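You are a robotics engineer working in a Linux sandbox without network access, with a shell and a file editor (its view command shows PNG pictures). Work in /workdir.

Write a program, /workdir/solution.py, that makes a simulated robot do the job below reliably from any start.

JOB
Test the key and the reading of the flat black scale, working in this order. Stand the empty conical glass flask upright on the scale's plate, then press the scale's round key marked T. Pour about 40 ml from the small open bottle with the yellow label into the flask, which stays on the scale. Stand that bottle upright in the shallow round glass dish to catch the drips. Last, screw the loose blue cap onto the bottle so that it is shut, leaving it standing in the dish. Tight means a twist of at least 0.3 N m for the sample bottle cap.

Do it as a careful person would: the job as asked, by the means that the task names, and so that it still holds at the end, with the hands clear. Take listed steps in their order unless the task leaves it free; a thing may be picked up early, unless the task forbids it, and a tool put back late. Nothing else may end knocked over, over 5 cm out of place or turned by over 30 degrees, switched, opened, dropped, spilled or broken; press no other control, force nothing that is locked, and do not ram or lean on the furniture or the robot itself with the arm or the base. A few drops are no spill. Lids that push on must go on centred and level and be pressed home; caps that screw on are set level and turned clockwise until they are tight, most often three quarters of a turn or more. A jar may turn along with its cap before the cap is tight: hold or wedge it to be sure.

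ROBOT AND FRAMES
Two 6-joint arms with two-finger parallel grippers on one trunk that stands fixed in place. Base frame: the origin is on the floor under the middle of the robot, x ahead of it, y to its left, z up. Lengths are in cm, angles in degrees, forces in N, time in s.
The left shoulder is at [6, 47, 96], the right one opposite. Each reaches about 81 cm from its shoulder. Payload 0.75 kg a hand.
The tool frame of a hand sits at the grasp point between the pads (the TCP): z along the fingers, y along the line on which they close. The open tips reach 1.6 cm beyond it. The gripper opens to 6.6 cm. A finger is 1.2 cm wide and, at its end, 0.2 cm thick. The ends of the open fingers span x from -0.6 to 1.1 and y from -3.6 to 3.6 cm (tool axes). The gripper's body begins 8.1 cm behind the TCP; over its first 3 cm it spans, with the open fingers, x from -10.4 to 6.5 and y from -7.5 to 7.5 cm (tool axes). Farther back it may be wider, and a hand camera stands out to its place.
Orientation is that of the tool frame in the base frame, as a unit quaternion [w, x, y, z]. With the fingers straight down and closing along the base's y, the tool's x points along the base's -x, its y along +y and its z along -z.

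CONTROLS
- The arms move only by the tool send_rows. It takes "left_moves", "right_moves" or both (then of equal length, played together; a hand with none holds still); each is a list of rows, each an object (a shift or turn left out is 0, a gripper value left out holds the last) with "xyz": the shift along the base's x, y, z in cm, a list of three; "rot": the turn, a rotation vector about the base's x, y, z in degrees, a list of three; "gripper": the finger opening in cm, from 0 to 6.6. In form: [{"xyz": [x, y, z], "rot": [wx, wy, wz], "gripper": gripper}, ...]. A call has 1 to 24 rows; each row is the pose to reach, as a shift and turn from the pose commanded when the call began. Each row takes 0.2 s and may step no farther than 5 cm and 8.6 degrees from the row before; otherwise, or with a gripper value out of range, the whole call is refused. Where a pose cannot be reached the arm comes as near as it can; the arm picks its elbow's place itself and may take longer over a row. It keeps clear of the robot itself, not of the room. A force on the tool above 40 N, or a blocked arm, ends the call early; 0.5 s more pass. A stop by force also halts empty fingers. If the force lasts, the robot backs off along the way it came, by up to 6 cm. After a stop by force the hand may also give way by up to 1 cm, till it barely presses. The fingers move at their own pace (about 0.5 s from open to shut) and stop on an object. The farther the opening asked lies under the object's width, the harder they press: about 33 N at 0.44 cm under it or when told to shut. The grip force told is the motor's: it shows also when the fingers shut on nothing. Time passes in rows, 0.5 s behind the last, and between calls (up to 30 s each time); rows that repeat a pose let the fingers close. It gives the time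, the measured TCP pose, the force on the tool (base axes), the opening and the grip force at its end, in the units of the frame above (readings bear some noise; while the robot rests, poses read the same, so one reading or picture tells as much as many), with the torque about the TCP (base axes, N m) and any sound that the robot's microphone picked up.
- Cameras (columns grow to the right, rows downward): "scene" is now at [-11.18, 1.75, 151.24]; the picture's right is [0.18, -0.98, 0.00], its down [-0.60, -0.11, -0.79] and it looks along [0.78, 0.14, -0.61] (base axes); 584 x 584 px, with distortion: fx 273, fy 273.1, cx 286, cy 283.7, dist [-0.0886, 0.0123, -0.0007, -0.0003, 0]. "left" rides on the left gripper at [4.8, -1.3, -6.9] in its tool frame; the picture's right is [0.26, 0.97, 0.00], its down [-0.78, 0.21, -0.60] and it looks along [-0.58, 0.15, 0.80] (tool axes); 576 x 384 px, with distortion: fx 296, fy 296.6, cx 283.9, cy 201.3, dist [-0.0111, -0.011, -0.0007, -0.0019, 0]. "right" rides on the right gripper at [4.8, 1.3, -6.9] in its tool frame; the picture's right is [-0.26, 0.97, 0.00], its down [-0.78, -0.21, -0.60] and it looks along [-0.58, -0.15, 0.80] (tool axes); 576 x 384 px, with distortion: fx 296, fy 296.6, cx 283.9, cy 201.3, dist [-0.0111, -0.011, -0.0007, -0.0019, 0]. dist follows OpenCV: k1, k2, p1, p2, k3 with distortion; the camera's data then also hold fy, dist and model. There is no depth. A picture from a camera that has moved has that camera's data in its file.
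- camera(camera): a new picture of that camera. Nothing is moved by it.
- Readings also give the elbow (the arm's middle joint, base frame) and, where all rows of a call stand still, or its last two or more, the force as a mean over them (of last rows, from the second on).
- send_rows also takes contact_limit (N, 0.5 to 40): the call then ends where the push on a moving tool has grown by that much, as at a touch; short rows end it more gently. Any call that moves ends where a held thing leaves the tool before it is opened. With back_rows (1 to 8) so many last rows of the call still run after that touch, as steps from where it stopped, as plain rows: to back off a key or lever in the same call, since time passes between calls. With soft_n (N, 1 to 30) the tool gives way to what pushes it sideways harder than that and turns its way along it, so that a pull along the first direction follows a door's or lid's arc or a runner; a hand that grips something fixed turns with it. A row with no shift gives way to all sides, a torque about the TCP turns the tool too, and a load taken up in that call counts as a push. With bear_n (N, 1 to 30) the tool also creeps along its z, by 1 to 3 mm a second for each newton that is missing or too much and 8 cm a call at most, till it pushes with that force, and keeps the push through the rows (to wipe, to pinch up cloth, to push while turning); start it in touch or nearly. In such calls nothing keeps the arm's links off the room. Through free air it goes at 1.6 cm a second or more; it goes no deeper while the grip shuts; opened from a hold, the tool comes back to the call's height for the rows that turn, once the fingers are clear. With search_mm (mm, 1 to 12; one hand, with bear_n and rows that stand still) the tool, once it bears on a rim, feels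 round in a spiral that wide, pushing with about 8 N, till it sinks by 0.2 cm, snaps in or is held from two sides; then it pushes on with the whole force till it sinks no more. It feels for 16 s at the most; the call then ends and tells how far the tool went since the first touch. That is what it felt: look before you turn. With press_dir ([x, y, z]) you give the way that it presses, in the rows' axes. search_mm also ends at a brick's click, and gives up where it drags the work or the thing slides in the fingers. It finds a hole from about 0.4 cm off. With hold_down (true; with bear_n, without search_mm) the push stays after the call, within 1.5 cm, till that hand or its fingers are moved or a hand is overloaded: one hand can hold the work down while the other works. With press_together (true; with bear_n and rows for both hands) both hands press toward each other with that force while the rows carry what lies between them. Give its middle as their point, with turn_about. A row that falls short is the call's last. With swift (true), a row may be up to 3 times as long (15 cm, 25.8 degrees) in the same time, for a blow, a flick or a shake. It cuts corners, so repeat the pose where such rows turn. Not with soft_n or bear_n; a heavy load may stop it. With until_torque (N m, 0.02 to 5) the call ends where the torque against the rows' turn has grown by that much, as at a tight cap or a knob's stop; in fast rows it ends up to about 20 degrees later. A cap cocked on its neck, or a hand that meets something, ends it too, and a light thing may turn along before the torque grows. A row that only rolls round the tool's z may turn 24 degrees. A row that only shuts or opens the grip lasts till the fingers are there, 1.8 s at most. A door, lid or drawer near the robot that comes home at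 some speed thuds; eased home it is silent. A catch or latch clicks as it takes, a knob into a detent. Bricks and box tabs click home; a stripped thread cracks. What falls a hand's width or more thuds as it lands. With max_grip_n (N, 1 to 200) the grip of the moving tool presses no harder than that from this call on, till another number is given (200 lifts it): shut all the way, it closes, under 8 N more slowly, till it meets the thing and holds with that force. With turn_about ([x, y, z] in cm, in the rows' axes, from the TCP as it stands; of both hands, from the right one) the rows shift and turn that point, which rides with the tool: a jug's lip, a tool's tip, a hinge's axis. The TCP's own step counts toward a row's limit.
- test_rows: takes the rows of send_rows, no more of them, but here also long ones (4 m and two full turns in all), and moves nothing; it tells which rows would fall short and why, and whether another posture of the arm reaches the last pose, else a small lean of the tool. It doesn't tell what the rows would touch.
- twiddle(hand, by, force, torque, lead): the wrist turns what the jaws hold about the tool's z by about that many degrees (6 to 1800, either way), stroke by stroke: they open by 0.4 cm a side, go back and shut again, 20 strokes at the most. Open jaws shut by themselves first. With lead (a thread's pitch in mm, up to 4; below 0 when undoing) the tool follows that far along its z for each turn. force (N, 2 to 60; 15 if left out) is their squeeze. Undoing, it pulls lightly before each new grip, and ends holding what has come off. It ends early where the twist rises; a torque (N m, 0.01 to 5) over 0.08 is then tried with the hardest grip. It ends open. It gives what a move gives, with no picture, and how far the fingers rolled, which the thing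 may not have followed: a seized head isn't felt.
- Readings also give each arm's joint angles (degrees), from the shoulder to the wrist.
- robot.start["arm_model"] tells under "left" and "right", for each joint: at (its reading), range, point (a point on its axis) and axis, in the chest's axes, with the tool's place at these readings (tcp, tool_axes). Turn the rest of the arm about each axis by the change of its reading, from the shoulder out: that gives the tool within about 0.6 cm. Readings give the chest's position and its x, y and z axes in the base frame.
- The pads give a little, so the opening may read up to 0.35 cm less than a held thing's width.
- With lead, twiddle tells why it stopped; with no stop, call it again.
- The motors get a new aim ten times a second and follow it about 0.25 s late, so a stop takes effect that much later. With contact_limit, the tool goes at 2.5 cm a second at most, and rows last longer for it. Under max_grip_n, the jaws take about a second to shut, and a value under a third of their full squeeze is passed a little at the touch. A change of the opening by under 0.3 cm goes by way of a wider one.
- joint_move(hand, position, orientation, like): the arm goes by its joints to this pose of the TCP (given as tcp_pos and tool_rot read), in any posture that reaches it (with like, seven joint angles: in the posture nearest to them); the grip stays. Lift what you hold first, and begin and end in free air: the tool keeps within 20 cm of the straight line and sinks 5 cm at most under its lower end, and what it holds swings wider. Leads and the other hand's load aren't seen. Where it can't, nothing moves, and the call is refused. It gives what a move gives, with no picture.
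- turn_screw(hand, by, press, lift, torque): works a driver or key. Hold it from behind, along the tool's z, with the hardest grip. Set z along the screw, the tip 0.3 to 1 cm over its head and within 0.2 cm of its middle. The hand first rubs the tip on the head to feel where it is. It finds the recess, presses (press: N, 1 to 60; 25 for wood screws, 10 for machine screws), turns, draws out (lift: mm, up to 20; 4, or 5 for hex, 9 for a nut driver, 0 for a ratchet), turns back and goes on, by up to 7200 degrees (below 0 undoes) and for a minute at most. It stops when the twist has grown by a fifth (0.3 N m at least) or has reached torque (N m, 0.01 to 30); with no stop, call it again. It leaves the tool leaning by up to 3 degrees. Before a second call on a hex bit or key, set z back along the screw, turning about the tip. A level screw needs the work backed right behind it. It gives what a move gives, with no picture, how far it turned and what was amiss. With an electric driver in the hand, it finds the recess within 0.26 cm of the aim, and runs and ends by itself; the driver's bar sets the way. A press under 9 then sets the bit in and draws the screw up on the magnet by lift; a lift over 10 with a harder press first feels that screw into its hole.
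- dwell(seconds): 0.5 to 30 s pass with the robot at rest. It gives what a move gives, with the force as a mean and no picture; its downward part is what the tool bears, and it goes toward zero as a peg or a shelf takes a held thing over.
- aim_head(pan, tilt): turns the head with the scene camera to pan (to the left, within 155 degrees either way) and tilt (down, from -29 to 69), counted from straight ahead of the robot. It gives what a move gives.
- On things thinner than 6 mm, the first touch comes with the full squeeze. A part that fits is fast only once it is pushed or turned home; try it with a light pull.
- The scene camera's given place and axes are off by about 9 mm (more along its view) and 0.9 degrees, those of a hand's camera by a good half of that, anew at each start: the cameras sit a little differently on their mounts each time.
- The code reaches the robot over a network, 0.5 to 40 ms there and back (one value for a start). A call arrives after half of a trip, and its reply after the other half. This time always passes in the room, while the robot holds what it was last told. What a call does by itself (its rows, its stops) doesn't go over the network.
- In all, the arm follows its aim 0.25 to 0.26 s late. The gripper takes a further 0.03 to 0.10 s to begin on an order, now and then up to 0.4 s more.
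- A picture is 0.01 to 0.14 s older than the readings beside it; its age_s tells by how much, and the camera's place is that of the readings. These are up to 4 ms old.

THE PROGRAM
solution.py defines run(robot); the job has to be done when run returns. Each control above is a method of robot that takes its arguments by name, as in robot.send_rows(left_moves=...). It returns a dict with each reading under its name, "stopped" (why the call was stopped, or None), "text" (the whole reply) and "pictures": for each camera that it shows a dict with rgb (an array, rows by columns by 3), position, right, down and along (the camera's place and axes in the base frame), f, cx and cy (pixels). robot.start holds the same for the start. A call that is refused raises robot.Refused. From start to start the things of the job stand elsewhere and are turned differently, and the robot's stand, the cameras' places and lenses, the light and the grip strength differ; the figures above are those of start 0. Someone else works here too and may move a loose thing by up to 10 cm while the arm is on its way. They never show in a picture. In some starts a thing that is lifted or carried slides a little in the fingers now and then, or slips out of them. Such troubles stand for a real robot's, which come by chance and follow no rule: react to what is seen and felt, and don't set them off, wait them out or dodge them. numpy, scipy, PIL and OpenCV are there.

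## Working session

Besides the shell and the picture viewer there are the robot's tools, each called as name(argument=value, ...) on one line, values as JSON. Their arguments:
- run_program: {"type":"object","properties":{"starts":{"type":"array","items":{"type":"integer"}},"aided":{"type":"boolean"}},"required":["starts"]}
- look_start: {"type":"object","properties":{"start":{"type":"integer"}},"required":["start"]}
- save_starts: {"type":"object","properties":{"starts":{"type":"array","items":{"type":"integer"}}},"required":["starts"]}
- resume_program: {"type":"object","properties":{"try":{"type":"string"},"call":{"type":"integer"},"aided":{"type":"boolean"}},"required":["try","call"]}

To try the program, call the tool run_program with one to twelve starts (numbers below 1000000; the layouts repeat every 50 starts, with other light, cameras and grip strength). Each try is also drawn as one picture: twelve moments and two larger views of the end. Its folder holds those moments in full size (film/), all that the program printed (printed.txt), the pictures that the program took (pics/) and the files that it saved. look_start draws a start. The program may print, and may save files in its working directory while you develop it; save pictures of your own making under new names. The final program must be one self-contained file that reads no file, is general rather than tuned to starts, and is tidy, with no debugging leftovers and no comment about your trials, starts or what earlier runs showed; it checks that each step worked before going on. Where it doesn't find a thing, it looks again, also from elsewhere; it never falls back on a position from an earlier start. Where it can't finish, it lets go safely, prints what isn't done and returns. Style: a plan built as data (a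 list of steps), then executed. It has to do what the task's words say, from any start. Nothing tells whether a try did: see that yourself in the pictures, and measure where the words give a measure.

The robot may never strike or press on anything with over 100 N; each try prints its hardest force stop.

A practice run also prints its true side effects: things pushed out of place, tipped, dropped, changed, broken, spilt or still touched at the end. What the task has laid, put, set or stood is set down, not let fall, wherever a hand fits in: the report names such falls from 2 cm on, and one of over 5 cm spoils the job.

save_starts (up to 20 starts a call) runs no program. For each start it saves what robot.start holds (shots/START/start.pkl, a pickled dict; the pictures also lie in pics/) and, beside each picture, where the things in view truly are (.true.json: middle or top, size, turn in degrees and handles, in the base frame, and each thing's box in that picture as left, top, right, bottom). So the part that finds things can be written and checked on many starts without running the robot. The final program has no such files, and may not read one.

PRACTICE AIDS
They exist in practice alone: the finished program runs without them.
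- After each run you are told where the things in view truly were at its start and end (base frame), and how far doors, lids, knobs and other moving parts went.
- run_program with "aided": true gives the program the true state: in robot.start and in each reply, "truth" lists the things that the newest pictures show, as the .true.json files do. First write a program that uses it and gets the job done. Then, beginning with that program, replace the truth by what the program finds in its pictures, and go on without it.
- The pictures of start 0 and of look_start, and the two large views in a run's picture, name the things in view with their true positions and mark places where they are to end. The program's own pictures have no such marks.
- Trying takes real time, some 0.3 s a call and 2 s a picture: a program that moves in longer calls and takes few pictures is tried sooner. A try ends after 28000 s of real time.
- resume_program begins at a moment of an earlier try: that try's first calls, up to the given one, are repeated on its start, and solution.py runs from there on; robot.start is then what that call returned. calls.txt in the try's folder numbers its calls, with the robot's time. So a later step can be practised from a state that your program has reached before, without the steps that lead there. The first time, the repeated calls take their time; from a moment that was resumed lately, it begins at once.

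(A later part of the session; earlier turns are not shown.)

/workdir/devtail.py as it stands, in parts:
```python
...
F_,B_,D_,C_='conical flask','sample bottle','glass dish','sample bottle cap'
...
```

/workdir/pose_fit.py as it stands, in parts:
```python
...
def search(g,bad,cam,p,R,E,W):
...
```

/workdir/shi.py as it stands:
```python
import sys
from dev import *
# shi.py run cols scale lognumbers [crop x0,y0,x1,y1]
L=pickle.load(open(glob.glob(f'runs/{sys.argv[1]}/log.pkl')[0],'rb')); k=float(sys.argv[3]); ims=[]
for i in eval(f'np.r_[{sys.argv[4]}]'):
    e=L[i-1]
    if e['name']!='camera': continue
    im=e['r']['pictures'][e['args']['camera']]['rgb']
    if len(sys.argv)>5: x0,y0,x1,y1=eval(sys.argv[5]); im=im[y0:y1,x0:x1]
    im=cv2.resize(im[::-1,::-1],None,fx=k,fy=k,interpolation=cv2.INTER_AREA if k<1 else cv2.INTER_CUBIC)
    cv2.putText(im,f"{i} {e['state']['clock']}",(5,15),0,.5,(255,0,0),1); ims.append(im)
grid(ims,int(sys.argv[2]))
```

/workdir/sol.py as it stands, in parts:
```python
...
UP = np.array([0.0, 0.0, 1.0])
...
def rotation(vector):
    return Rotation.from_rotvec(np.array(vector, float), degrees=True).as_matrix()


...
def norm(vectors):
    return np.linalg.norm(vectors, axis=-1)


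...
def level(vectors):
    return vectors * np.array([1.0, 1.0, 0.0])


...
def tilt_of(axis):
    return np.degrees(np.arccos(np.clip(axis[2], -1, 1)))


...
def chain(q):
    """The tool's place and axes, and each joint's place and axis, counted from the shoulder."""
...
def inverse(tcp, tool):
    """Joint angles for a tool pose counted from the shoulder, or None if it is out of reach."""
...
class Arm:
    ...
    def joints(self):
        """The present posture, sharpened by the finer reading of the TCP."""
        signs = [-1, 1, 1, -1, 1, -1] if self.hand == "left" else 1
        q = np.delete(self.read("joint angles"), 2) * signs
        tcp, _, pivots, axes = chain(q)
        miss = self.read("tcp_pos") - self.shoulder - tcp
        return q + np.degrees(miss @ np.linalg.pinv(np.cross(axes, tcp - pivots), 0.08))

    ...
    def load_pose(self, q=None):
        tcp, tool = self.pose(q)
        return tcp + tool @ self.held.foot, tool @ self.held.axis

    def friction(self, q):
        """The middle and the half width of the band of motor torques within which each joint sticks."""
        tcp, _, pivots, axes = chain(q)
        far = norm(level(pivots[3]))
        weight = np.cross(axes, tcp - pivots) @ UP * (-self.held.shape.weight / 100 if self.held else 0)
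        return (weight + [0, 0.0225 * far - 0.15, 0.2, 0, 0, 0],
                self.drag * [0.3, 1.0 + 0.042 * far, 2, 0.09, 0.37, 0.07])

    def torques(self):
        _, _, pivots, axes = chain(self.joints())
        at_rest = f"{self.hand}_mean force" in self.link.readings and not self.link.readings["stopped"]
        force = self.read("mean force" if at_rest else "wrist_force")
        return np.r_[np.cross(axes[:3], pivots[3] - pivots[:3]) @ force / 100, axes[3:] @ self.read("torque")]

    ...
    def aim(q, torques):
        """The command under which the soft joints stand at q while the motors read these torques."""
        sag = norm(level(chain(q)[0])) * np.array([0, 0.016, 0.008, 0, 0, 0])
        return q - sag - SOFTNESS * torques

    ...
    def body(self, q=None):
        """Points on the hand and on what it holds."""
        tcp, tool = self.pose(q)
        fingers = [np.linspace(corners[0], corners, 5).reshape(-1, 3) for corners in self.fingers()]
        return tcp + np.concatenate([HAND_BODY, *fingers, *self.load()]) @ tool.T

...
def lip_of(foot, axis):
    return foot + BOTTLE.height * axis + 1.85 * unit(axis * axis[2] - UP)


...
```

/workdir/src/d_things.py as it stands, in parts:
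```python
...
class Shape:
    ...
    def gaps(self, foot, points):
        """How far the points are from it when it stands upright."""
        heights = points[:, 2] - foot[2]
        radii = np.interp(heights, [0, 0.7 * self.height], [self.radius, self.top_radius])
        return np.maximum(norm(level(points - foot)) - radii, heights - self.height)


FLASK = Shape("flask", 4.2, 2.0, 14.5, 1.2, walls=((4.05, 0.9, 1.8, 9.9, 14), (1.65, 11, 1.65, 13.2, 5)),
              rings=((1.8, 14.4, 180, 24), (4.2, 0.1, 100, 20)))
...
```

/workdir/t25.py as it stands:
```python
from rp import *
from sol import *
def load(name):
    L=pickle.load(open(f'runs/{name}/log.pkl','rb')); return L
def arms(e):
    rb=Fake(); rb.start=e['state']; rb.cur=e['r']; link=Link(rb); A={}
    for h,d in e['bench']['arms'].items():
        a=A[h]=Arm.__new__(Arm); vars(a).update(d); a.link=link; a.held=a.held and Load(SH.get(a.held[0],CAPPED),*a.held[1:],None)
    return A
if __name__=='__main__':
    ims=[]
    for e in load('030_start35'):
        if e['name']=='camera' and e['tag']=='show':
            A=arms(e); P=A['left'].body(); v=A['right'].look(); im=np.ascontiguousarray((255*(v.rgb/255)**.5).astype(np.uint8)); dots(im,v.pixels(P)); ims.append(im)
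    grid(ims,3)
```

```bash
cd /workdir; cat t27.py; python3 t27.py 037_start66 243 253 left; python3 t27.py 037_start86 247 257 left;  python3 t27.py 037_start86 267 277 left; python3 t27.py 037_start80 134 156 right
```

```text
from t25 import *
L=load(sys.argv[1])
for e in L[int(sys.argv[2]):int(sys.argv[3])]:
    a=arms(e)[sys.argv[4]]; print(a.joints(),a.torques(),'band',*a.friction(a.joints()),a.drag[1:3])
[-67.53  32.5   75.4   67.4   40.29 -77.3 ] [-0.19 -2.11 -2.08 -0.09  0.45 -0.03] band [0.   0.97 0.2  0.   0.   0.  ] [0.35 3.57 2.28 0.12 0.33 0.04] [1.16 1.14]
[ -69.53   35.37   86.29  125.49   27.2  -133.7 ] [ 0.01 -1.89 -1.75 -0.09  0.32 -0.09] band [0.   0.92 0.2  0.   0.   0.  ] [0.34 3.27 2.46 0.13 0.32 0.04] [1.09 1.23]
[ -67.8    42.58   74.22  119.9    23.21 -127.  ] [-0.91 -2.83  1.62 -0.09  0.32 -0.08] band [0.   1.01 0.2  0.   0.   0.  ] [0.32 3.38 2.28 0.12 0.35 0.04] [1.07 1.14]
[ -66.29   50.25   60.35  109.49   19.02 -115.2 ] [-1.34 -3.76  0.72  0.04  0.42  0.03] band [0.   1.09 0.2  0.   0.   0.  ] [0.34 3.42 2.1  0.11 0.38 0.04] [1.03 1.05]
[ -66.29   50.3    60.15  110.79   19.01 -116.3 ] [-0.82 -4.19 -0.09 -0.09 -0.22 -0.07] band [0.   1.09 0.2  0.   0.   0.  ] [0.37 3.72 2.28 0.1  0.38 0.04] [1.12 1.14]
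[ -66.13   50.28   60.14  110.5    18.9  -116.1 ] [-0.81 -1.81 -0.07  0.02  0.43  0.02] band [0.   1.09 0.2  0.   0.   0.  ] [0.4  3.85 2.28 0.1  0.38 0.04] [1.16 1.14]
[ -66.13   51.03   60.05  110.59   18.89 -116.1 ] [-0.61 -4.06  0.15 -0.14 -0.04 -0.13] band [0.   1.09 0.2  0.   0.   0.  ] [0.43 4.15 2.28 0.1  0.38 0.04] [1.25 1.14]
[ -66.14   49.79   59.93  110.1    18.9  -115.8 ] [-0.05  4.21  1.87  0.07 -0.04  0.06] band [0.   1.09 0.2  0.   0.   0.  ] [0.43 3.95 2.28 0.1  0.38 0.04] [1.19 1.14]
[ -66.13   49.58   59.91  110.4    18.9  -116.5 ] [ 0.06  3.28  0.85 -0.13  0.07 -0.12] band [0.   1.09 0.2  0.   0.   0.  ] [0.43 3.65 2.28 0.1  0.38 0.04] [1.1  1.14]
[ -66.13   49.58   59.91  110.4    18.9  -116.5 ] [ 0.06  3.28  0.85 -0.13  0.07 -0.12] band [0.   1.09 0.2  0.   0.   0.  ] [0.43 3.65 2.28 0.1  0.38 0.04] [1.1  1.14]
[-64.67  32.4   74.74  69.02  41.67 -81.5 ] [-0.1  -2.59 -1.97 -0.09  0.44 -0.06] band [0.   0.97 0.2  0.   0.   0.  ] [0.46 2.97 2.5  0.1  0.36 0.08] [0.96 1.25]
[ -66.54   35.58   85.03  125.5    27.6  -136.1 ] [-0.08 -1.98 -1.65 -0.11  0.37 -0.07] band [0.   0.93 0.2  0.   0.   0.  ] [0.43 2.97 2.68 0.1  0.4  0.07] [0.98 1.34]
[ -64.85   42.86   73.38  121.81   23.7  -131.1 ] [-1.02 -2.53  1.86  0.1   0.41  0.1 ] band [0.   1.01 0.2  0.   0.   0.  ] [0.4  3.23 2.86 0.11 0.37 0.08] [1.02 1.43]
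[ -63.21   51.21   58.81  111.7    19.8  -118.9 ] [-1.47 -4.26  0.28 -0.11  0.21 -0.1 ] band [0.   1.09 0.2  0.   0.   0.  ] [0.43 3.44 2.92 0.12 0.34 0.08] [1.03 1.46]
[ -63.22   51.24   58.25  109.99   19.82 -117.4 ] [-0.12 -2.83  0.2  -0.08 -0.2  -0.08] band [0.  1.1 0.2 0.  0.  0. ] [0.46 3.58 3.1  0.13 0.33 0.09] [1.08 1.55]
[ -63.21   51.27   58.21  110.8    19.81 -118.6 ] [-0.55 -2.63 -0.52 -0.08  0.1  -0.06] band [0.  1.1 0.2 0.  0.  0. ] [0.46 3.69 3.1  0.13 0.33 0.09] [1.11 1.55]
[ -63.2    51.84   58.1   110.1    19.89 -118.  ] [-0.34 -3.85  0.38  0.08 -0.45  0.07] band [0.  1.1 0.2 0.  0.  0. ] [0.46 3.94 3.1  0.13 0.33 0.09] [1.18 1.55]
[ -63.14   50.79   57.71  110.41   19.48 -118.4 ] [-0.42  4.55  1.59 -0.03  0.42 -0.04] band [0.  1.1 0.2 0.  0.  0. ] [0.46 3.86 3.1  0.13 0.33 0.09] [1.16 1.55]
[ -63.08   50.73   57.69  110.6    19.4  -118.2 ] [-0.41  2.09  0.24  0.09  0.45  0.08] band [0.  1.1 0.2 0.  0.  0. ] [0.46 3.86 3.1  0.13 0.33 0.09] [1.16 1.55]
[ -63.19   50.68   57.64  109.21   19.7  -116.9 ] [ 0.63  0.63 -0.43  0.12 -0.44  0.1 ] band [0.  1.1 0.2 0.  0.  0. ] [0.46 3.86 3.1  0.13 0.33 0.09] [1.16 1.55]
[-64.69  32.18  74.91  68.7   41.41 -81.1 ] [ 0.11 -2.15 -1.76 -0.14  0.45 -0.09] band [0.   0.97 0.2  0.   0.   0.  ] [0.46 2.81 3.02 0.14 0.44 0.11] [0.91 1.51]
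[ -66.4    35.68   85.31  125.9    27.41 -136.8 ] [-0.16 -1.99 -1.72 -0.07  0.42 -0.07] band [0.   0.93 0.2  0.   0.   0.  ] [0.43 3.02 3.01 0.14 0.47 0.11] [1.  1.5]
[ -64.92   42.85   73.28  121.3    23.81 -130.8 ] [-1.07 -2.5   1.85  0.07  0.42  0.08] band [0.   1.01 0.2  0.   0.   0.  ] [0.44 3.15 3.04 0.14 0.44 0.11] [0.99 1.52]
[ -63.32   51.2    58.5   110.6    19.99 -117.9 ] [-1.5  -3.97  0.41 -0.    0.41  0.01] band [0.  1.1 0.2 0.  0.  0. ] [0.47 3.29 2.86 0.14 0.42 0.11] [0.99 1.43]
[ -63.3    51.23   58.45  111.41   19.99 -118.7 ] [-0.41 -2.03 -0.27 -0.1  -0.15 -0.09] band [0.  1.1 0.2 0.  0.  0. ] [0.48 3.37 2.68 0.14 0.46 0.11] [1.01 1.34]
[ -63.29   51.44   58.41  112.11   19.98 -119.5 ] [-0.57 -3.29 -0.51 -0.09 -0.07 -0.09] band [0.  1.1 0.2 0.  0.  0. ] [0.48 3.6  2.68 0.14 0.46 0.11] [1.08 1.34]
[ -63.28   51.47   58.38  112.1    19.98 -119.5 ] [-0.59 -2.6  -0.36  0.01  0.19  0.01] band [0.  1.1 0.2 0.  0.  0. ] [0.48 3.74 2.68 0.14 0.46 0.11] [1.12 1.34]
[ -63.19   51.89   58.38  112.1    20.   -119.5 ] [-0.82 -3.92  0.44  0.08 -0.37  0.07] band [0.  1.1 0.2 0.  0.  0. ] [0.48 3.91 2.68 0.14 0.46 0.11] [1.17 1.34]
[ -63.13   52.05   58.17  112.2    19.98 -119.7 ] [-1.03 -3.59  0.23 -0.12  0.08 -0.11] band [0.  1.1 0.2 0.  0.  0. ] [0.48 3.8  2.68 0.14 0.46 0.11] [1.14 1.34]
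[ -63.13   52.05   58.17  112.2    19.98 -119.7 ] [-1.03 -3.59  0.23 -0.12  0.08 -0.11] band [0.  1.1 0.2 0.  0.  0. ] [0.48 3.8  2.68 0.14 0.46 0.11] [1.14 1.34]
[  42.76   15.54   95.7  -118.9    17.28   64.9 ] [ 0.39  4.03  2.23 -0.09  0.16 -0.09] band [ 0.    1.82  1.    0.08 -0.18  0.  ] [0.34 3.34 2.06 0.06 0.22 0.04] [1.21 1.03]
[  42.76   15.54   95.7  -118.9    17.28   64.9 ] [ 0.39  4.03  2.23 -0.09  0.16 -0.09] band [ 0.    1.82  1.    0.08 -0.18  0.  ] [0.34 3.34 2.06 0.06 0.22 0.04] [1.21 1.03]
[  46.27   15.47   95.63 -113.7    15.81   47.7 ] [-0.62  2.91  0.49 -0.09 -0.15 -0.09] band [ 0.    1.82  0.99  0.08 -0.16  0.  ] [0.34 3.34 2.06 0.06 0.22 0.04] [1.21 1.03]
[  46.27   15.47   95.63 -113.7    15.81   47.7 ] [-0.62  2.91  0.49 -0.09 -0.15 -0.09] band [ 0.    1.82  0.99  0.08 -0.16  0.  ] [0.31 3.34 2.06 0.07 0.22 0.05] [1.21 1.03]
[  46.23   15.44   95.62 -114.1    15.69   47.9 ] [0.1  1.84 0.33 0.05 0.31 0.04] band [ 0.    1.82  0.99  0.08 -0.16  0.  ] [0.31 3.34 2.06 0.07 0.22 0.05] [1.21 1.03]
[  46.23   15.44   95.62 -114.1    15.69   47.9 ] [0.1  1.84 0.33 0.05 0.31 0.04] band [ 0.    1.82  0.99  0.08 -0.16  0.  ] [0.31 3.34 2.06 0.07 0.22 0.05] [1.21 1.03]
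[  46.23   15.44   95.63 -114.21   15.69   48.  ] [0.45 1.34 0.25 0.04 0.24 0.04] band [ 0.    1.82  0.99  0.08 -0.16 -0.  ] [0.31 3.34 2.06 0.07 0.22 0.05] [1.21 1.03]
[  46.23   15.44   95.63 -114.21   15.69   48.  ] [0.45 1.34 0.25 0.04 0.24 0.04] band [ 0.    1.82  0.99  0.08 -0.16 -0.  ] [0.31 3.34 2.06 0.07 0.22 0.05] [1.21 1.03]
[  46.24   15.42   95.63 -114.21   15.69   48.  ] [0.46 1.1  0.11 0.05 0.23 0.04] band [ 0.    1.82  0.99  0.08 -0.16 -0.  ] [0.31 3.34 2.06 0.07 0.22 0.05] [1.21 1.03]
[  46.24   15.42   95.63 -114.21   15.69   48.  ] [0.46 1.1  0.11 0.05 0.23 0.04] band [ 0.    1.82  0.99  0.08 -0.16 -0.  ] [0.31 3.34 2.06 0.07 0.22 0.05] [1.21 1.03]
[  46.23   15.41   95.64 -114.21   15.69   48.  ] [0.36 1.16 0.23 0.03 0.17 0.03] band [ 0.    1.82  0.99  0.08 -0.16 -0.  ] [0.31 3.34 2.06 0.07 0.22 0.05] [1.21 1.03]
[  46.23   15.41   95.64 -114.21   15.69   48.  ] [0.36 1.16 0.23 0.03 0.17 0.03] band [ 0.    1.82  0.99  0.08 -0.16 -0.  ] [0.31 3.34 2.06 0.07 0.22 0.05] [1.21 1.03]
[  46.29   15.36   95.68 -111.2    16.21   46.  ] [-0.67  2.14  0.66 -0.05 -0.3  -0.05] band [ 0.    1.81  0.99  0.08 -0.14 -0.  ] [0.31 3.34 2.06 0.07 0.22 0.05] [1.21 1.03]
[  46.29   15.36   95.68 -111.2    16.21   46.  ] [-0.67  2.14  0.66 -0.05 -0.3  -0.05] band [ 0.    1.81  0.99  0.08 -0.14 -0.  ] [0.31 3.34 2.06 0.07 0.19 0.05] [1.21 1.03]
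[  46.21   15.33   95.59 -110.6    15.99   44.4 ] [ 0.75  1.66  1.2  -0.14  0.32 -0.13] band [ 0.    1.81  0.99  0.08 -0.14  0.  ] [0.31 3.34 2.06 0.07 0.19 0.05] [1.21 1.03]
[  46.21   15.33   95.59 -110.6    15.99   44.4 ] [ 0.75  1.66  1.2  -0.14  0.32 -0.13] band [ 0.    1.81  0.99  0.08 -0.14  0.  ] [0.31 3.34 2.06 0.07 0.19 0.05] [1.21 1.03]
[  46.17   15.35   95.5  -110.6    16.     44.4 ] [ 0.55  1.59  1.11 -0.14  0.32 -0.14] band [ 0.    1.81  0.99  0.08 -0.14  0.  ] [0.31 3.34 2.06 0.07 0.19 0.05] [1.21 1.03]
[  46.17   15.35   95.5  -110.6    16.     44.4 ] [ 0.55  1.59  1.11 -0.14  0.32 -0.14] band [ 0.    1.81  0.99  0.08 -0.14  0.  ] [0.31 3.34 2.06 0.07 0.19 0.05] [1.21 1.03]
[  46.13   15.33   95.47 -110.6    15.89   44.4 ] [ 0.55  1.51  0.96 -0.17  0.24 -0.16] band [ 0.    1.81  0.99  0.08 -0.14 -0.  ] [0.31 3.34 2.06 0.07 0.19 0.05] [1.21 1.03]
[  46.13   15.33   95.47 -110.6    15.89   44.4 ] [ 0.55  1.51  0.96 -0.17  0.24 -0.16] band [ 0.    1.81  0.99  0.08 -0.14 -0.  ] [0.31 3.34 2.06 0.07 0.19 0.05] [1.21 1.03]
[  42.87   15.62   95.89 -119.7    17.31   65.8 ] [-0.17 -1.16 -1.06 -0.09 -0.25 -0.09] band [ 0.    1.82  0.99  0.08 -0.19  0.  ] [0.31 3.34 2.06 0.07 0.19 0.05] [1.21 1.03]
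[  42.87   15.62   95.89 -119.7    17.31   65.8 ] [-0.17 -1.16 -1.06 -0.09 -0.25 -0.09] band [ 0.    1.82  0.99  0.08 -0.19  0.  ] [0.34 3.3  2.1  0.08 0.18 0.06] [1.2  1.05]
```

```bash
cd /workdir; cat > t38.py <<'E'
import glob,re,sys,numpy as np,collections
np.set_printoptions(precision=2,suppress=True)
D=collections.defaultdict(list)
for p in sys.argv[1].split(','):
  for f in sorted(glob.glob(f'runs/{p}/notes.txt')):
    seen=collections.Counter()
    for l in open(f):
        if 'STEP' in l: seen.clear()
        m=re.search(r'exact (\S+) (\d+) \[(.*)\]',l)
        if m: seen[m[1]]+=1; D[m[1]+str(seen[m[1]])].append((f.split('/')[1],l.split()[0],int(m[2]),np.array(m[3].split(),float)))
for k,v in D.items():
    r=np.array([x[3] for x in v]); print(k,len(v),'calls %.1f'%np.mean([x[2] for x in v]),'mean',r.mean(0),'sd',r.std(0),[(x[0],x[1],x[3]) for x in v if np.linalg.norm(x[3])>.3])
E
python3 t38.py '034*,037*' | sed 's/array//g'
```

```text
stand_flask/pick/take1 22 calls 1.9 mean [ 0.01 -0.01  0.02] sd [0.06 0.05 0.06] []
stand_flask/set_down1 22 calls 4.0 mean [ 0.06 -0.08  0.07] sd [0.09 0.1  0.17] [('034_start38', '69', ([ 0.07, -0.06,  0.33])), ('037_start12', '71', ([ 0.11, -0.43,  0.48])), ('037_start66', '73', ([ 0.15, -0.01,  0.27])), ('037_start86', '69', ([ 0.08, -0.11,  0.44]))]
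press_key1 22 calls 3.4 mean [-0.    0.02 -0.  ] sd [0.06 0.08 0.14] [('037_start34', '89', ([-0.05,  0.  , -0.6 ]))]
pour/pick/take1 22 calls 2.9 mean [0.04 0.02 0.03] sd [0.07 0.05 0.09] [('034_start37', '112', ([0.14, 0.03, 0.3 ]))]
pour1 21 calls 6.5 mean [0.07 0.04 0.3 ] sd [0.09 0.07 0.31] [('034_start12', '122', ([-0.21, -0.02, -0.29])), ('034_start3', '123', ([-0.01,  0.05,  0.42])), ('034_start34', '132', ([ 0.09, -0.  ,  0.33])), ('034_start37', '133', ([-0.06,  0.1 ,  0.5 ])), ('034_start7', '139', ([ 0.09, -0.03,  0.78])), ('037_start34', '124', ([ 0.  , -0.11,  0.81])), ('037_start51', '124', ([0.12, 0.01, 0.31])), ('037_start65', '130', ([ 0.1 ,  0.15, -0.37])), ('037_start66', '131', ([ 0.17, -0.07,  0.32])), ('037_start70', '127', ([0.15, 0.14, 0.57])), ('037_start76', '129', ([0.15, 0.05, 0.72])), ('037_start79', '122', ([0.13, 0.08, 0.4 ])), ('037_start86', '129', ([0.07, 0.02, 0.64])), ('037_start89', '123', ([0.12, 0.07, 0.38]))]
stand_bottle/set_down1 21 calls 2.6 mean [0.06 0.02 0.  ] sd [0.08 0.05 0.08] []
lay_cap/pick/take1 21 calls 2.6 mean [-0.   -0.    0.03] sd [0.06 0.07 0.14] [('037_start34', '190', ([-0.02,  0.06,  0.55]))]
lay_cap1 21 calls 3.6 mean [0.03 0.01 0.  ] sd [0.06 0.05 0.07] []
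lay_cap2 21 calls 1.7 mean [ 0.03  0.01 -0.  ] sd [0.07 0.04 0.06] []
bring_near/slide/take1 17 calls 3.2 mean [ 0.04  0.03 -0.01] sd [0.08 0.08 0.09] []
tighten/take1 23 calls 4.3 mean [ 0.   -0.06  0.11] sd [0.09 0.08 0.46] [('034_start12', '266', ([ 0.16, -0.  , -0.32])), ('034_start21', '265', ([-0.07, -0.12,  0.32])), ('034_start35', '272', ([-0.1 , -0.04,  0.38])), ('034_start38', '274', ([-0.11, -0.18,  0.46])), ('037_start51', '245', ([ 0.05, -0.07, -0.64])), ('037_start65', '257', ([ 0.27, -0.01, -0.28])), ('037_start66', '251', ([-0.06, -0.07,  1.29])), ('037_start86', '255', ([ 0.02, -0.28,  1.51]))]
tighten/take2 21 calls 2.9 mean [-0.    0.01 -0.01] sd [0.08 0.09 0.1 ] [('037_start66', '287', ([-0.12, -0.07, -0.34]))]
put_back/slide/take1 16 calls 2.5 mean [-0.   -0.01  0.01] sd [0.08 0.07 0.11] [('034_start12', '338', ([-0.08, -0.03, -0.29]))]
```

```bash
cd /workdir; cat > t39.py <<'E'
"""shoulder response in short calls at long reach"""
from t25 import *
R=[]
for n in sum((runs(p) for p in sys.argv[1].split(',')),[]):
    L=load(n)
    for i,e in enumerate(L):
        if e['name']!='send_rows' or not e['bench']['arms'] or 'grip' in e['tag'].split('/')[-1]: continue
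        h='left' if 'left_moves' in e['args'] else 'right'
        rows=e['args'][h+'_moves']
        if not L[i-1]['bench'] or not L[i-1]['bench']['arms']: continue
        a0=arms(L[i-1])[h]; a1=arms(e)[h]
        q0,q1=a0.joints(),a1.joints(); t0,t1=a0.torques(),a1.torques()
        c0=a0.aim(q0,t0); tcp,tool=chain(c0)[:2]
        tcp=tcp+rows[-1]['xyz']; tool=rotation(rows[-1]['rot'])@tool
        c1=inverse(tcp,tool)
        if c1 is None: continue
        R.append(dict(n=n,i=i+1,tag=e['tag'],h=h,rows=len(rows),q0=q0,q1=q1,t0=t0,t1=t1,dc=c1-c0,drag=a1.drag,fr=a1.friction(q1),far=norm(level(chain(q1)[2][3])),dt=e['state']['clock']-L[i-1]['state']['clock']))
pickle.dump(R,open('v/calls.pkl','wb'))
E
python3 t39.py '034*,037*'; python3 - <<'E'
import pickle,numpy as np
R=pickle.load(open('/workdir/v/calls.pkl','rb'))
print(len(R))
for n,i0,i1 in (('037_start66',247,251),('037_start86',251,255),('037_start51',241,245),('037_start34',119,124),('037_start76',124,129),('037_start34',86,89),('037_start34',186,190),('037_start12',67,71)):
    print(n)
    for r in R:
        if r['n']==n and i0<=r['i']<=i1:
            print(' ',r['i'],r['h'][0],'rows',r['rows'],'far %.0f'%r['far'],'dc2 %5.2f dq2 %5.2f  t2 %5.2f->%5.2f (pred %5.2f)| dc3 %5.2f dq3 %5.2f t3 %5.2f->%5.2f | band %.1f..%.1f'%(r['dc'][1],(r['q1']-r['q0'])[1],r['t0'][1],r['t1'][1],r['t0'][1]+((r['q1']-r['q0'])[1]-r['dc'][1])/.39,r['dc'][2],(r['q1']-r['q0'])[2],r['t0'][2],r['t1'][2],r['fr'][0][1]-r['fr'][1][1],r['fr'][0][1]+r['fr'][1][1]))
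E
```

```text
4860
037_start66
  247 l rows 9 far 55 dc2  7.91 dq2  7.67  t2 -2.83->-3.76 (pred -3.45)| dc3 -14.42 dq3 -13.87 t3  1.62-> 0.72 | band -2.3..4.5
  248 l rows 3 far 55 dc2 -0.19 dq2  0.05  t2 -3.76->-4.19 (pred -3.14)| dc3  0.11 dq3 -0.20 t3  0.72->-0.09 | band -2.6..4.8
  249 l rows 4 far 55 dc2 -0.13 dq2 -0.02  t2 -4.19->-1.81 (pred -3.91)| dc3 -0.06 dq3 -0.01 t3 -0.09->-0.07 | band -2.8..4.9
  250 l rows 4 far 55 dc2  0.91 dq2  0.75  t2 -1.81->-4.06 (pred -2.21)| dc3 -0.06 dq3 -0.09 t3 -0.07-> 0.15 | band -3.1..5.2
  251 l rows 4 far 55 dc2 -3.81 dq2 -1.23  t2 -4.06-> 4.21 (pred  2.55)| dc3 -0.01 dq3 -0.12 t3  0.15-> 1.87 | band -2.9..5.0
037_start86
  251 l rows 9 far 55 dc2  8.41 dq2  8.36  t2 -2.53->-4.26 (pred -2.66)| dc3 -15.11 dq3 -14.56 t3  1.86-> 0.28 | band -2.3..4.5
  252 l rows 3 far 55 dc2 -0.51 dq2  0.03  t2 -4.26->-2.83 (pred -2.88)| dc3  0.02 dq3 -0.56 t3  0.28-> 0.20 | band -2.5..4.7
  253 l rows 3 far 55 dc2  0.29 dq2  0.03  t2 -2.83->-2.63 (pred -3.50)| dc3  0.00 dq3 -0.04 t3  0.20->-0.52 | band -2.6..4.8
  254 l rows 4 far 55 dc2  0.52 dq2  0.57  t2 -2.63->-3.85 (pred -2.52)| dc3 -0.15 dq3 -0.11 t3 -0.52-> 0.38 | band -2.8..5.0
  255 l rows 4 far 55 dc2 -3.54 dq2 -1.05  t2 -3.85-> 4.55 (pred  2.53)| dc3  0.04 dq3 -0.39 t3  0.38-> 1.59 | band -2.8..5.0
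037_start51
  241 l rows 9 far 55 dc2  8.60 dq2  8.61  t2 -2.30->-3.42 (pred -2.27)| dc3 -15.42 dq3 -15.65 t3  2.04-> 0.95 | band -2.2..4.4
  242 l rows 3 far 55 dc2 -0.21 dq2  0.01  t2 -3.42->-3.73 (pred -2.85)| dc3  0.16 dq3 -0.07 t3  0.95-> 0.62 | band -2.3..4.5
  243 l rows 3 far 55 dc2 -0.25 dq2  0.03  t2 -3.73->-2.38 (pred -3.02)| dc3  0.09 dq3 -0.14 t3  0.62-> 0.52 | band -2.5..4.6
  244 l rows 3 far 55 dc2  0.42 dq2  0.05  t2 -2.38->-2.02 (pred -3.32)| dc3  0.07 dq3 -0.03 t3  0.52->-1.06 | band -2.6..4.8
  245 l rows 3 far 55 dc2  0.66 dq2  0.83  t2 -2.02->-3.36 (pred -1.59)| dc3 -0.26 dq3 -0.07 t3 -1.06-> 0.63 | band -2.8..5.0
037_start34
  119 r rows 15 far 39 dc2 17.49 dq2 15.55  t2  3.72->-2.53 (pred -1.25)| dc3 -16.97 dq3 -16.94 t3  3.19-> 2.00 | band -0.7..4.1
  120 r rows 15 far 47 dc2 15.54 dq2 15.71  t2 -2.53->-3.25 (pred -2.10)| dc3 -17.25 dq3 -16.99 t3  2.00-> 1.25 | band -0.9..5.0
  121 r rows 4 far 47 dc2 -0.18 dq2  0.03  t2 -3.25->-3.01 (pred -2.73)| dc3  0.05 dq3 -0.37 t3  1.25-> 1.11 | band -1.2..5.2
  122 r rows 4 far 47 dc2 -0.03 dq2  0.02  t2 -3.01->-0.38 (pred -2.86)| dc3  0.79 dq3  0.18 t3  1.11->-0.89 | band -1.4..5.5
  123 r rows 4 far 47 dc2  1.32 dq2  1.23  t2 -0.38->-2.40 (pred -0.59)| dc3 -0.40 dq3 -0.04 t3 -0.89-> 1.43 | band -1.7..5.8
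  124 r rows 4 far 47 dc2 -3.63 dq2 -1.19  t2 -2.40-> 5.14 (pred  3.86)| dc3  0.09 dq3 -0.07 t3  1.43-> 1.68 | band -1.5..5.5
037_start76
  124 r rows 16 far 44 dc2 16.95 dq2 15.04  t2  4.74->-2.54 (pred -0.16)| dc3 -17.39 dq3 -18.03 t3  2.94-> 1.38 | band -1.1..4.9
  125 r rows 16 far 50 dc2 13.85 dq2 13.80  t2 -2.54->-3.77 (pred -2.67)| dc3 -16.98 dq3 -16.60 t3  1.38-> 0.57 | band -0.9..5.2
  126 r rows 4 far 50 dc2 -0.23 dq2 -0.06  t2 -3.77->-1.62 (pred -3.34)| dc3 -0.10 dq3 -0.05 t3  0.57-> 0.25 | band -1.2..5.5
  127 r rows 4 far 50 dc2  0.87 dq2  0.57  t2 -1.62->-2.96 (pred -2.38)| dc3 -0.16 dq3 -0.05 t3  0.25-> 0.04 | band -1.5..5.8
  128 r rows 4 far 50 dc2 -0.01 dq2  0.19  t2 -2.96->-3.52 (pred -2.45)| dc3 -0.21 dq3 -0.28 t3  0.04-> 0.54 | band -1.7..6.0
  129 r rows 3 far 50 dc2 -0.24 dq2 -0.00  t2 -3.52->-3.27 (pred -2.90)| dc3 -0.10 dq3 -0.32 t3  0.54-> 0.60 | band -1.9..6.2
037_start34
  86 l rows 3 far 50 dc2  0.20 dq2  0.33  t2 -2.37->-1.93 (pred -2.02)| dc3 -0.43 dq3 -0.00 t3 -1.85-> 0.76 | band -2.3..4.3
  87 l rows 3 far 50 dc2 -2.51 dq2 -0.37  t2 -1.93-> 3.37 (pred  3.54)| dc3  0.12 dq3  0.12 t3  0.76->-0.65 | band -2.2..4.2
  88 l rows 3 far 50 dc2  2.41 dq2  0.01  t2  3.37->-1.25 (pred -2.79)| dc3 -0.18 dq3 -0.03 t3 -0.65-> 0.81 | band -2.2..4.2
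  89 l rows 3 far 51 dc2  0.63 dq2  0.76  t2 -1.25->-2.41 (pred -0.90)| dc3  0.13 dq3 -0.03 t3  0.81-> 0.22 | band -2.4..4.4
037_start34
  186 r rows 6 far 50 dc2  6.52 dq2  4.86  t2  3.58->-2.30 (pred -0.67)| dc3  1.23 dq3 -0.11 t3  2.43->-0.06 | band -2.6..4.5
  187 r rows 3 far 49 dc2 -3.28 dq2 -0.83  t2 -2.30-> 3.80 (pred  3.99)| dc3  0.86 dq3  0.05 t3 -0.06->-1.30 | band -2.3..4.2
  188 r rows 3 far 49 dc2  2.65 dq2 -0.01  t2  3.80->-1.29 (pred -3.03)| dc3 -0.31 dq3  0.88 t3 -1.30->-0.92 | band -2.2..4.2
  189 r rows 3 far 49 dc2 -2.43 dq2 -0.03  t2 -1.29-> 3.35 (pred  4.87)| dc3 -0.23 dq3  0.01 t3 -0.92-> 0.95 | band -2.5..4.4
  190 r rows 3 far 49 dc2 -0.66 dq2 -0.78  t2  3.35-> 3.89 (pred  3.04)| dc3  0.16 dq3 -0.10 t3  0.95-> 0.37 | band -2.6..4.5
037_start12
  67 l rows 7 far 53 dc2 -3.71 dq2 -1.23  t2 -2.84-> 6.03 (pred  3.54)| dc3  3.38 dq3  2.47 t3  1.19-> 0.16 | band -1.4..5.2
  68 l rows 4 far 53 dc2  3.64 dq2  1.20  t2  6.03->-1.62 (pred -0.25)| dc3 -0.13 dq3  0.11 t3  0.16->-0.56 | band -1.1..5.0
  69 l rows 4 far 53 dc2 -2.84 dq2  0.09  t2 -1.62-> 2.94 (pred  5.89)| dc3 -0.28 dq3 -1.68 t3 -0.56-> 2.05 | band -0.9..4.7
  70 l rows 4 far 53 dc2  1.93 dq2 -0.05  t2  2.94->-0.53 (pred -2.12)| dc3  0.27 dq3  0.05 t3  2.05->-0.64 | band -1.2..5.0
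  71 l rows 4 far 53 dc2  0.71 dq2  0.11  t2 -0.53->-1.34 (pred -2.07)| dc3 -0.30 dq3  0.14 t3 -0.64->-1.09 | band -1.4..5.3
```

```bash
cd /workdir; cat > t40.py <<'E'
"""the dashes of a run: commanded postures, tilt and clearance to the flask"""
from t25 import *
for n in sum((runs(p) for p in sys.argv[1].split(',')),[]):
  L=load(n)
  for i,e in enumerate(L):
    if 'dash' in e['tag']:
        a=arms(L[i-1])['right']; fl=e['bench']['feet']['flask']; q0=a.joints(); c0=a.aim(q0,a.torques()); tcp,tool=chain(c0)[:2]; o=[]
        for r in e['args']['right_moves']:
            c=inverse(tcp+r['xyz'],rotation(r['rot'])@tool)
            if c is None: o.append(None); continue
            q=np.r_[q0[:3],c[3:]]; f,ax=a.load_pose(q); P=a.body(q); g=FLASK.gaps(fl,P)
            o.append((q,tilt_of(ax),lip_of(f,ax)-fl-14.5*UP,g.min(),g.argmin()))
        k=max((x for x in o if x),key=lambda x:x[1]); print(n,i+1,'pitch %.0f'%a.held.pitch,'rest',q0[3:],'peak',k[0][3:],'tilt %.1f'%k[1],'lip',k[2],'gap %.2f pt %d'%(k[3],k[4]),'none',sum(x is None for x in o),'dt %.1f'%(e['state']['clock']-L[i-1]['state']['clock']),len(o))
E
python3 t40.py '037*'; cat src/d_things.py | sed -n 1,75p; python3 shi.py 037_start80 3 1 138,140,142,148,150,154
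```

```text
037_start12 132 pitch 30 rest [-71.3   20.72   5.5 ] peak [-79.99  19.49  -4.54] tilt 80.4 lip [ 0.12 -0.08  1.23] gap 0.69 pt 306 none 0 dt 3.6 14
037_start12 140 pitch 30 rest [-66.8   20.72   0.1 ] peak [-82.43  18.46  -8.77] tilt 86.3 lip [ 0.14 -0.07  1.2 ] gap 0.65 pt 306 none 0 dt 4.3 17
037_start34 129 pitch 30 rest [-75.1   25.18  17.2 ] peak [-81.46  24.7    4.77] tilt 80.7 lip [ 0.05 -0.13  1.24] gap 0.70 pt 306 none 0 dt 3.7 14
037_start34 139 pitch 30 rest [-71.81  22.48  12.1 ] peak [-84.07  20.83  -0.35] tilt 86.7 lip [ 0.12 -0.08  1.2 ] gap 0.65 pt 306 none 0 dt 4.3 17
037_start34 147 pitch 30 rest [-68.01  18.36   7.6 ] peak [-86.15  16.34  -0.66] tilt 87.9 lip [ 0.14 -0.09  1.19] gap 0.65 pt 306 none 0 dt 4.4 18
037_start51 129 pitch 30 rest [-100.2    16.09   40.3 ] peak [-109.69   17.32   31.29] tilt 80.5 lip [ 0.24 -0.17  1.24] gap 0.70 pt 306 none 0 dt 3.7 14
037_start51 137 pitch 30 rest [-94.69  17.73  34.4 ] peak [-111.51   18.88   27.04] tilt 86.5 lip [ 0.21 -0.18  1.23] gap 0.68 pt 306 none 0 dt 4.2 17
037_start65 137 pitch 30 rest [-70.11  17.79   0.6 ] peak [-80.27  16.14  -6.95] tilt 80.5 lip [0.3  0.07 1.18] gap 0.64 pt 306 none 0 dt 3.6 14
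037_start65 145 pitch 30 rest [-70.21  17.78   1.2 ] peak [-87.26  15.46  -6.15] tilt 86.4 lip [0.33 0.05 1.15] gap 0.60 pt 306 none 0 dt 4.2 17
037_start66 136 pitch 30 rest [-80.09  16.24  13.9 ] peak [-92.16  16.28   8.05] tilt 80.4 lip [ 0.19 -0.14  1.21] gap 0.67 pt 306 none 0 dt 3.7 14
037_start66 144 pitch 30 rest [-76.58  17.52  10.5 ] peak [-95.96  16.59   5.16] tilt 86.6 lip [ 0.14 -0.08  1.19] gap 0.64 pt 306 none 0 dt 4.3 17
037_start70 136 pitch 30 rest [-58.5   18.19 -10.  ] peak [-69.1   16.05 -16.91] tilt 80.5 lip [ 0.14 -0.07  1.23] gap 0.69 pt 306 none 0 dt 3.6 14
037_start70 144 pitch 30 rest [-62.9   21.48  -4.7 ] peak [-77.02  18.46 -14.75] tilt 86.4 lip [ 0.14 -0.04  1.21] gap 0.66 pt 306 none 0 dt 4.3 17
037_start76 138 pitch 30 rest [-53.6  21.1  -7.3] peak [-62.46  18.72 -16.53] tilt 80.4 lip [ 0.01 -0.14  1.3 ] gap 0.76 pt 306 none 0 dt 3.6 14
037_start76 146 pitch 30 rest [-54.3   20.99  -6.2 ] peak [-67.68  17.85 -17.64] tilt 86.3 lip [-0.   -0.14  1.28] gap 0.73 pt 306 none 0 dt 4.1 17
037_start79 129 pitch 30 rest [-62.69  19.77  -1.2 ] peak [-72.14  18.12 -10.11] tilt 80.4 lip [ 0.09 -0.07  1.25] gap 0.71 pt 306 none 0 dt 3.6 14
037_start79 137 pitch 30 rest [-62.7   20.81  -1.2 ] peak [-77.6   18.09 -10.89] tilt 86.4 lip [ 0.1  -0.06  1.22] gap 0.67 pt 306 none 0 dt 4.2 17
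037_start80 139 pitch 40 rest [-113.7    15.81   47.7 ] peak [-122.1    17.57   37.21] tilt 80.6 lip [ 0.29 -0.09  1.25] gap 0.71 pt 306 none 0 dt 3.6 14
037_start80 149 pitch 40 rest [-111.2    16.21   46.  ] peak [-127.72   18.13   35.63] tilt 86.8 lip [ 0.3  -0.07  1.24] gap 0.69 pt 306 none 0 dt 4.1 17
037_start86 134 pitch 30 rest [-65.19  21.11  -1.2 ] peak [-75.57  18.9   -9.24] tilt 80.4 lip [ 0.06 -0.12  1.25] gap 0.71 pt 306 none 0 dt 3.7 14
037_start86 142 pitch 30 rest [-61.89  21.05  -5.2 ] peak [-76.97  18.28 -13.87] tilt 85.7 lip [ 0.02 -0.17  1.25] gap 0.70 pt 306 none 0 dt 4.2 17
037_start89 130 pitch 30 rest [-60.1   22.18  -2.3 ] peak [-67.48  20.29 -13.27] tilt 80.4 lip [ 0.11 -0.08  1.25] gap 0.71 pt 306 none 0 dt 3.6 14
037_start89 138 pitch 30 rest [-56.21  20.68  -7.  ] peak [-69.86  17.88 -17.74] tilt 86.4 lip [ 0.1  -0.07  1.23] gap 0.69 pt 306 none 0 dt 4.2 17

# ---------------------------------------------------------------- round things


@dataclass(frozen=True)
class Shape:
    """A round thing by the lines that it shows, with heights counted from its foot."""

    name: str
    radius: float
    top_radius: float
    height: float
    weight: float
    walls: tuple  # straight stretches of its profile: radius and height at either end, points
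    rings: tuple  # radius, height, how far round it shows from the front, points
    blue: bool = False

    def outline(self, feet, axes, eye):
        """Points of its lines and their directions, for rows of poses."""
        feet, axes = feet[:, None], np.broadcast_to(axes, feet.shape)[:, None]
        above = ((eye - feet) * axes).sum(-1, keepdims=True)
        front = eye - feet - above * axes
        away, front = norm(front)[..., None], unit(front)
        side = np.cross(axes, front)
        points, directions = [], []
        for (r0, z0, r1, z1, count), sign in product(self.walls, (1, -1)):
            r, z = np.linspace([r0], [r1], count), np.linspace([z0], [z1], count)
            slope = (r1 - r0) / (z1 - z0)
            angle = sign * np.arccos(np.clip((r + slope * (above - z)) / away, -1, 1))
            spoke = np.cos(angle) * front + np.sin(angle) * side
            points.append(feet + r * spoke + z * axes)
            directions.append(slope * spoke + axes)
        for r, z, arc, count in self.rings:
            angle = np.radians(np.linspace([-arc], [arc], 2 * count + 1)[1::2])
            points.append(feet + r * (np.cos(angle) * front + np.sin(angle) * side) + z * axes)
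            directions.append(np.cos(angle) * side - np.sin(angle) * front)
        return np.concatenate(points, 1), np.concatenate(directions, 1)

    def face(self, foot, axis, eye):
        """Points on the side of it that faces the eye."""
        profile = sorted([(wall[i + 1], wall[i]) for wall in self.walls for i in (0, 2)]
                         + [(z, abs(r)) for r, z, *_ in self.rings])
        heights = np.arange(-0.1, self.height + 0.2, 0.1)[:, None, None]
        spokes = rotation(np.outer(span(70, 10), axis)) @ unit(np.cross(axis, np.cross(eye - foot, axis)))
        return (foot + heights * axis + np.interp(heights, *zip(*profile)) * spokes).reshape(-1, 3)

    def hull(self, foot, axis):
        """Points on its surface."""
        side = unit(np.cross(axis, [0, 1, 0]))
        spokes = rotation(np.outer(np.arange(0, 360, 20), axis)) @ side
        sections = np.linspace([self.radius, 0], [self.top_radius, self.height], 4)
        return np.concatenate([foot + r * spokes + z * axis for r, z in sections])

    def gaps(self, foot, points):
        """How far the points are from it when it stands upright."""
        heights = points[:, 2] - foot[2]
        radii = np.interp(heights, [0, 0.7 * self.height], [self.radius, self.top_radius])
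        return np.maximum(norm(level(points - foot)) - radii, heights - self.height)


FLASK = Shape("flask", 4.2, 2.0, 14.5, 1.2, walls=((4.05, 0.9, 1.8, 9.9, 14), (1.65, 11, 1.65, 13.2, 5)),
              rings=((1.8, 14.4, 180, 24), (4.2, 0.1, 100, 20)))
BOTTLE = Shape("bottle", 2.8, 2.4, 9.35, 1.7, walls=((2.8, 0.6, 2.8, 4.8, 9), (2.1, 7.7, 2.1, 8.9, 4)),
               rings=((1.95, 9.35, 180, 24), (2.28, 6.8, 100, 16), (2.72, 0.2, 90, 14)))
DISH = Shape("dish", 3.8, 3.8, 1.5, 0.3, walls=(), rings=((3.7, 1.45, 180, 48), (3.7, 0.1, 70, 10)))


def with_cap(name, radius, weight, z):
    """A thing that is known by the blue cap, whose lower edge is z above its foot."""
    return Shape(name, radius, 2.6, z + 2.5, weight, walls=((2.58, z + 0.2, 2.58, z + 1.9, 5),),
                 rings=((-2.45, z + 2.4, 80, 20), (2.6, z, 80, 20)), blue=True)


CAP_SEAT = 7.65  # height of the cap's lower edge where the thread takes it
CAP = with_cap("cap", 2.6, 0.1, 0.0)
```

View /workdir/v/m.png

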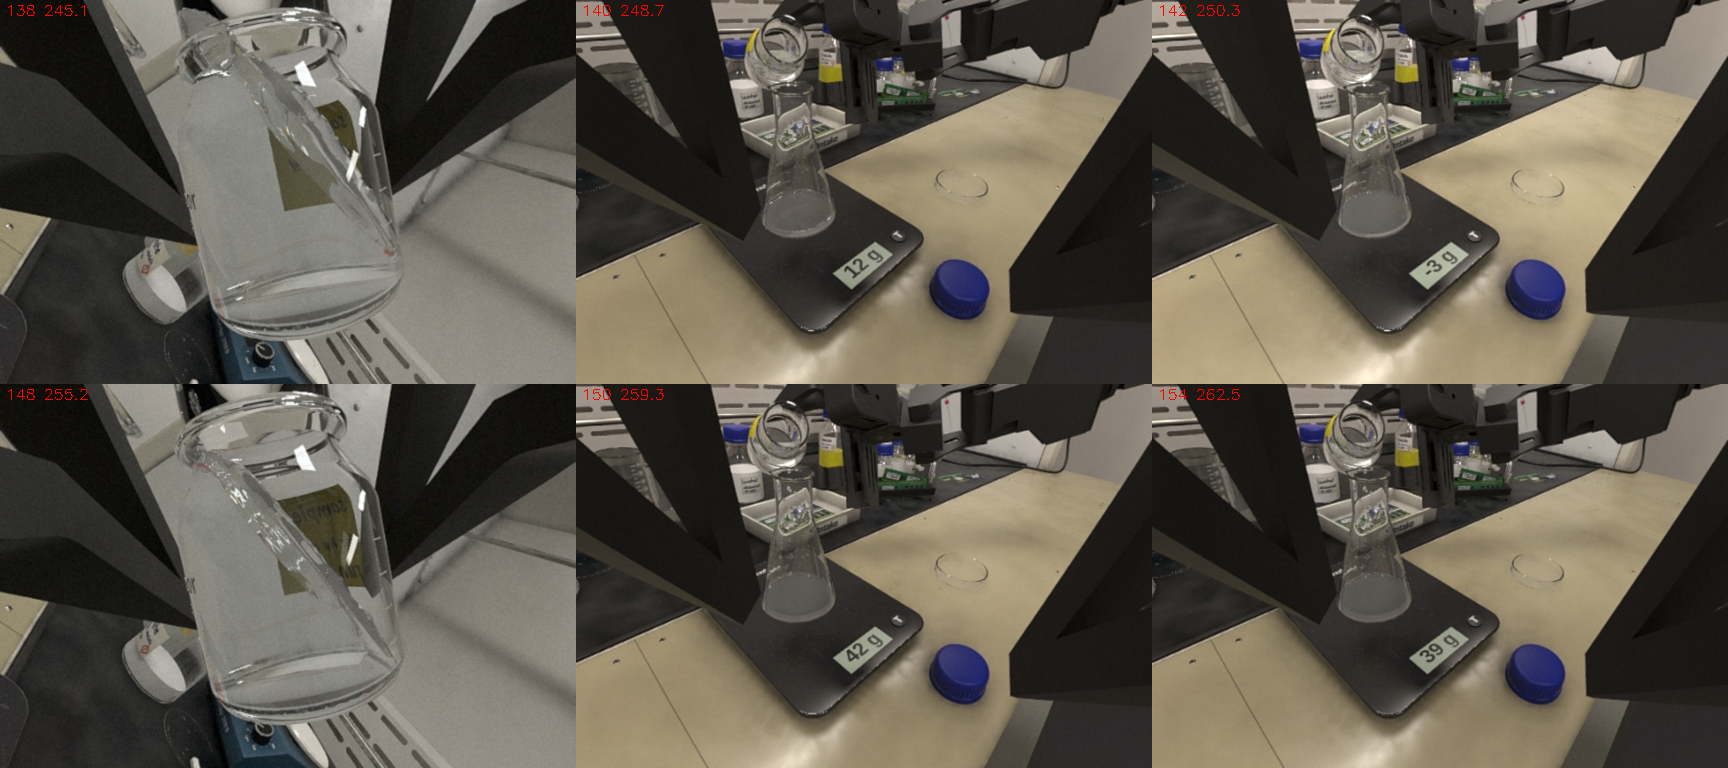

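```bash
cd /workdir; python3 - <<'E'
from t25 import *
L=load('037_start80')
for i in (135,141,153):
    for t in L[i]['r']['truth']:
        if t['name'] in (F_,B_) or 'scale' in t['name']: print(i,t)
E
python3 shi.py 037_start80 4 4 136,140,142,144,146,150,152,154 170,160,280,250
```

```text
135 {'name': 'conical flask', 'centre': [45.8, -5.0, 99.0], 'size': [8.4, 8.4, 14.5], 'yaw': 90.0, 'tilt': 0, 'foot_top_z': [91.8, 106.3]}
135 {'name': 'bench scale pan', 'top': [45.8, -5.0, 91.8], 'size': [14.6, 14.0], 'yaw': -90.0}
135 {'name': 'bench scale tare button', 'centre': [35.4, -10.5, 91.9], 'handles': [[35.4, -10.5, 92.1]], 'moves': 'slides', 'axis': [0.0, 0.0, -1.0], 'now': -0.0, 'shut_open': [0.0, 0.2]}
135 {'name': 'sample bottle', 'centre': [53.7, -10.0, 108.7], 'size': [5.6, 5.6, 9.4], 'yaw': 89.0, 'tilt': 56, 'foot_top_z': [102.8, 114.5]}
135 {'name': 'bench scale', 'centre': [44.0, -5.0, 90.9], 'size': [17.0, 22.0, 1.8], 'yaw': -90.0, 'tilt': 0, 'foot_top_z': [90.0, 91.8]}
141 {'name': 'conical flask', 'centre': [45.6, -4.8, 99.1], 'size': [8.4, 8.4, 14.5], 'yaw': 87.0, 'tilt': 0, 'foot_top_z': [91.8, 106.3]}
141 {'name': 'bench scale pan', 'top': [45.8, -5.0, 91.8], 'size': [14.6, 14.0], 'yaw': -90.0}
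141 {'name': 'bench scale tare button', 'centre': [35.4, -10.5, 91.9], 'handles': [[35.4, -10.5, 92.1]], 'moves': 'slides', 'axis': [0.0, 0.0, -1.0], 'now': -0.0, 'shut_open': [0.0, 0.2]}
141 {'name': 'sample bottle', 'centre': [51.0, -7.0, 108.0], 'size': [5.6, 5.6, 9.4], 'yaw': 93.0, 'tilt': 65, 'foot_top_z': [102.4, 113.5]}
141 {'name': 'bench scale', 'centre': [44.0, -5.0, 90.9], 'size': [17.0, 22.0, 1.8], 'yaw': -90.0, 'tilt': 0, 'foot_top_z': [90.0, 91.8]}
153 {'name': 'conical flask', 'centre': [45.6, -4.9, 99.0], 'size': [8.4, 8.4, 14.5], 'yaw': 87.0, 'tilt': 0, 'foot_top_z': [91.8, 106.3]}
153 {'name': 'bench scale pan', 'top': [45.8, -5.0, 91.8], 'size': [14.6, 14.0], 'yaw': -90.0}
153 {'name': 'bench scale tare button', 'centre': [35.4, -10.5, 91.9], 'handles': [[35.4, -10.5, 92.1]], 'moves': 'slides', 'axis': [0.0, 0.0, -1.0], 'now': -0.0, 'shut_open': [0.0, 0.2]}
153 {'name': 'sample bottle', 'centre': [51.1, -7.2, 107.9], 'size': [5.6, 5.6, 9.4], 'yaw': 93.0, 'tilt': 64, 'foot_top_z': [102.4, 113.5]}
153 {'name': 'bench scale', 'centre': [44.0, -5.0, 90.9], 'size': [17.0, 22.0, 1.8], 'yaw': -90.0, 'tilt': 0, 'foot_top_z': [90.0, 91.8]}
```

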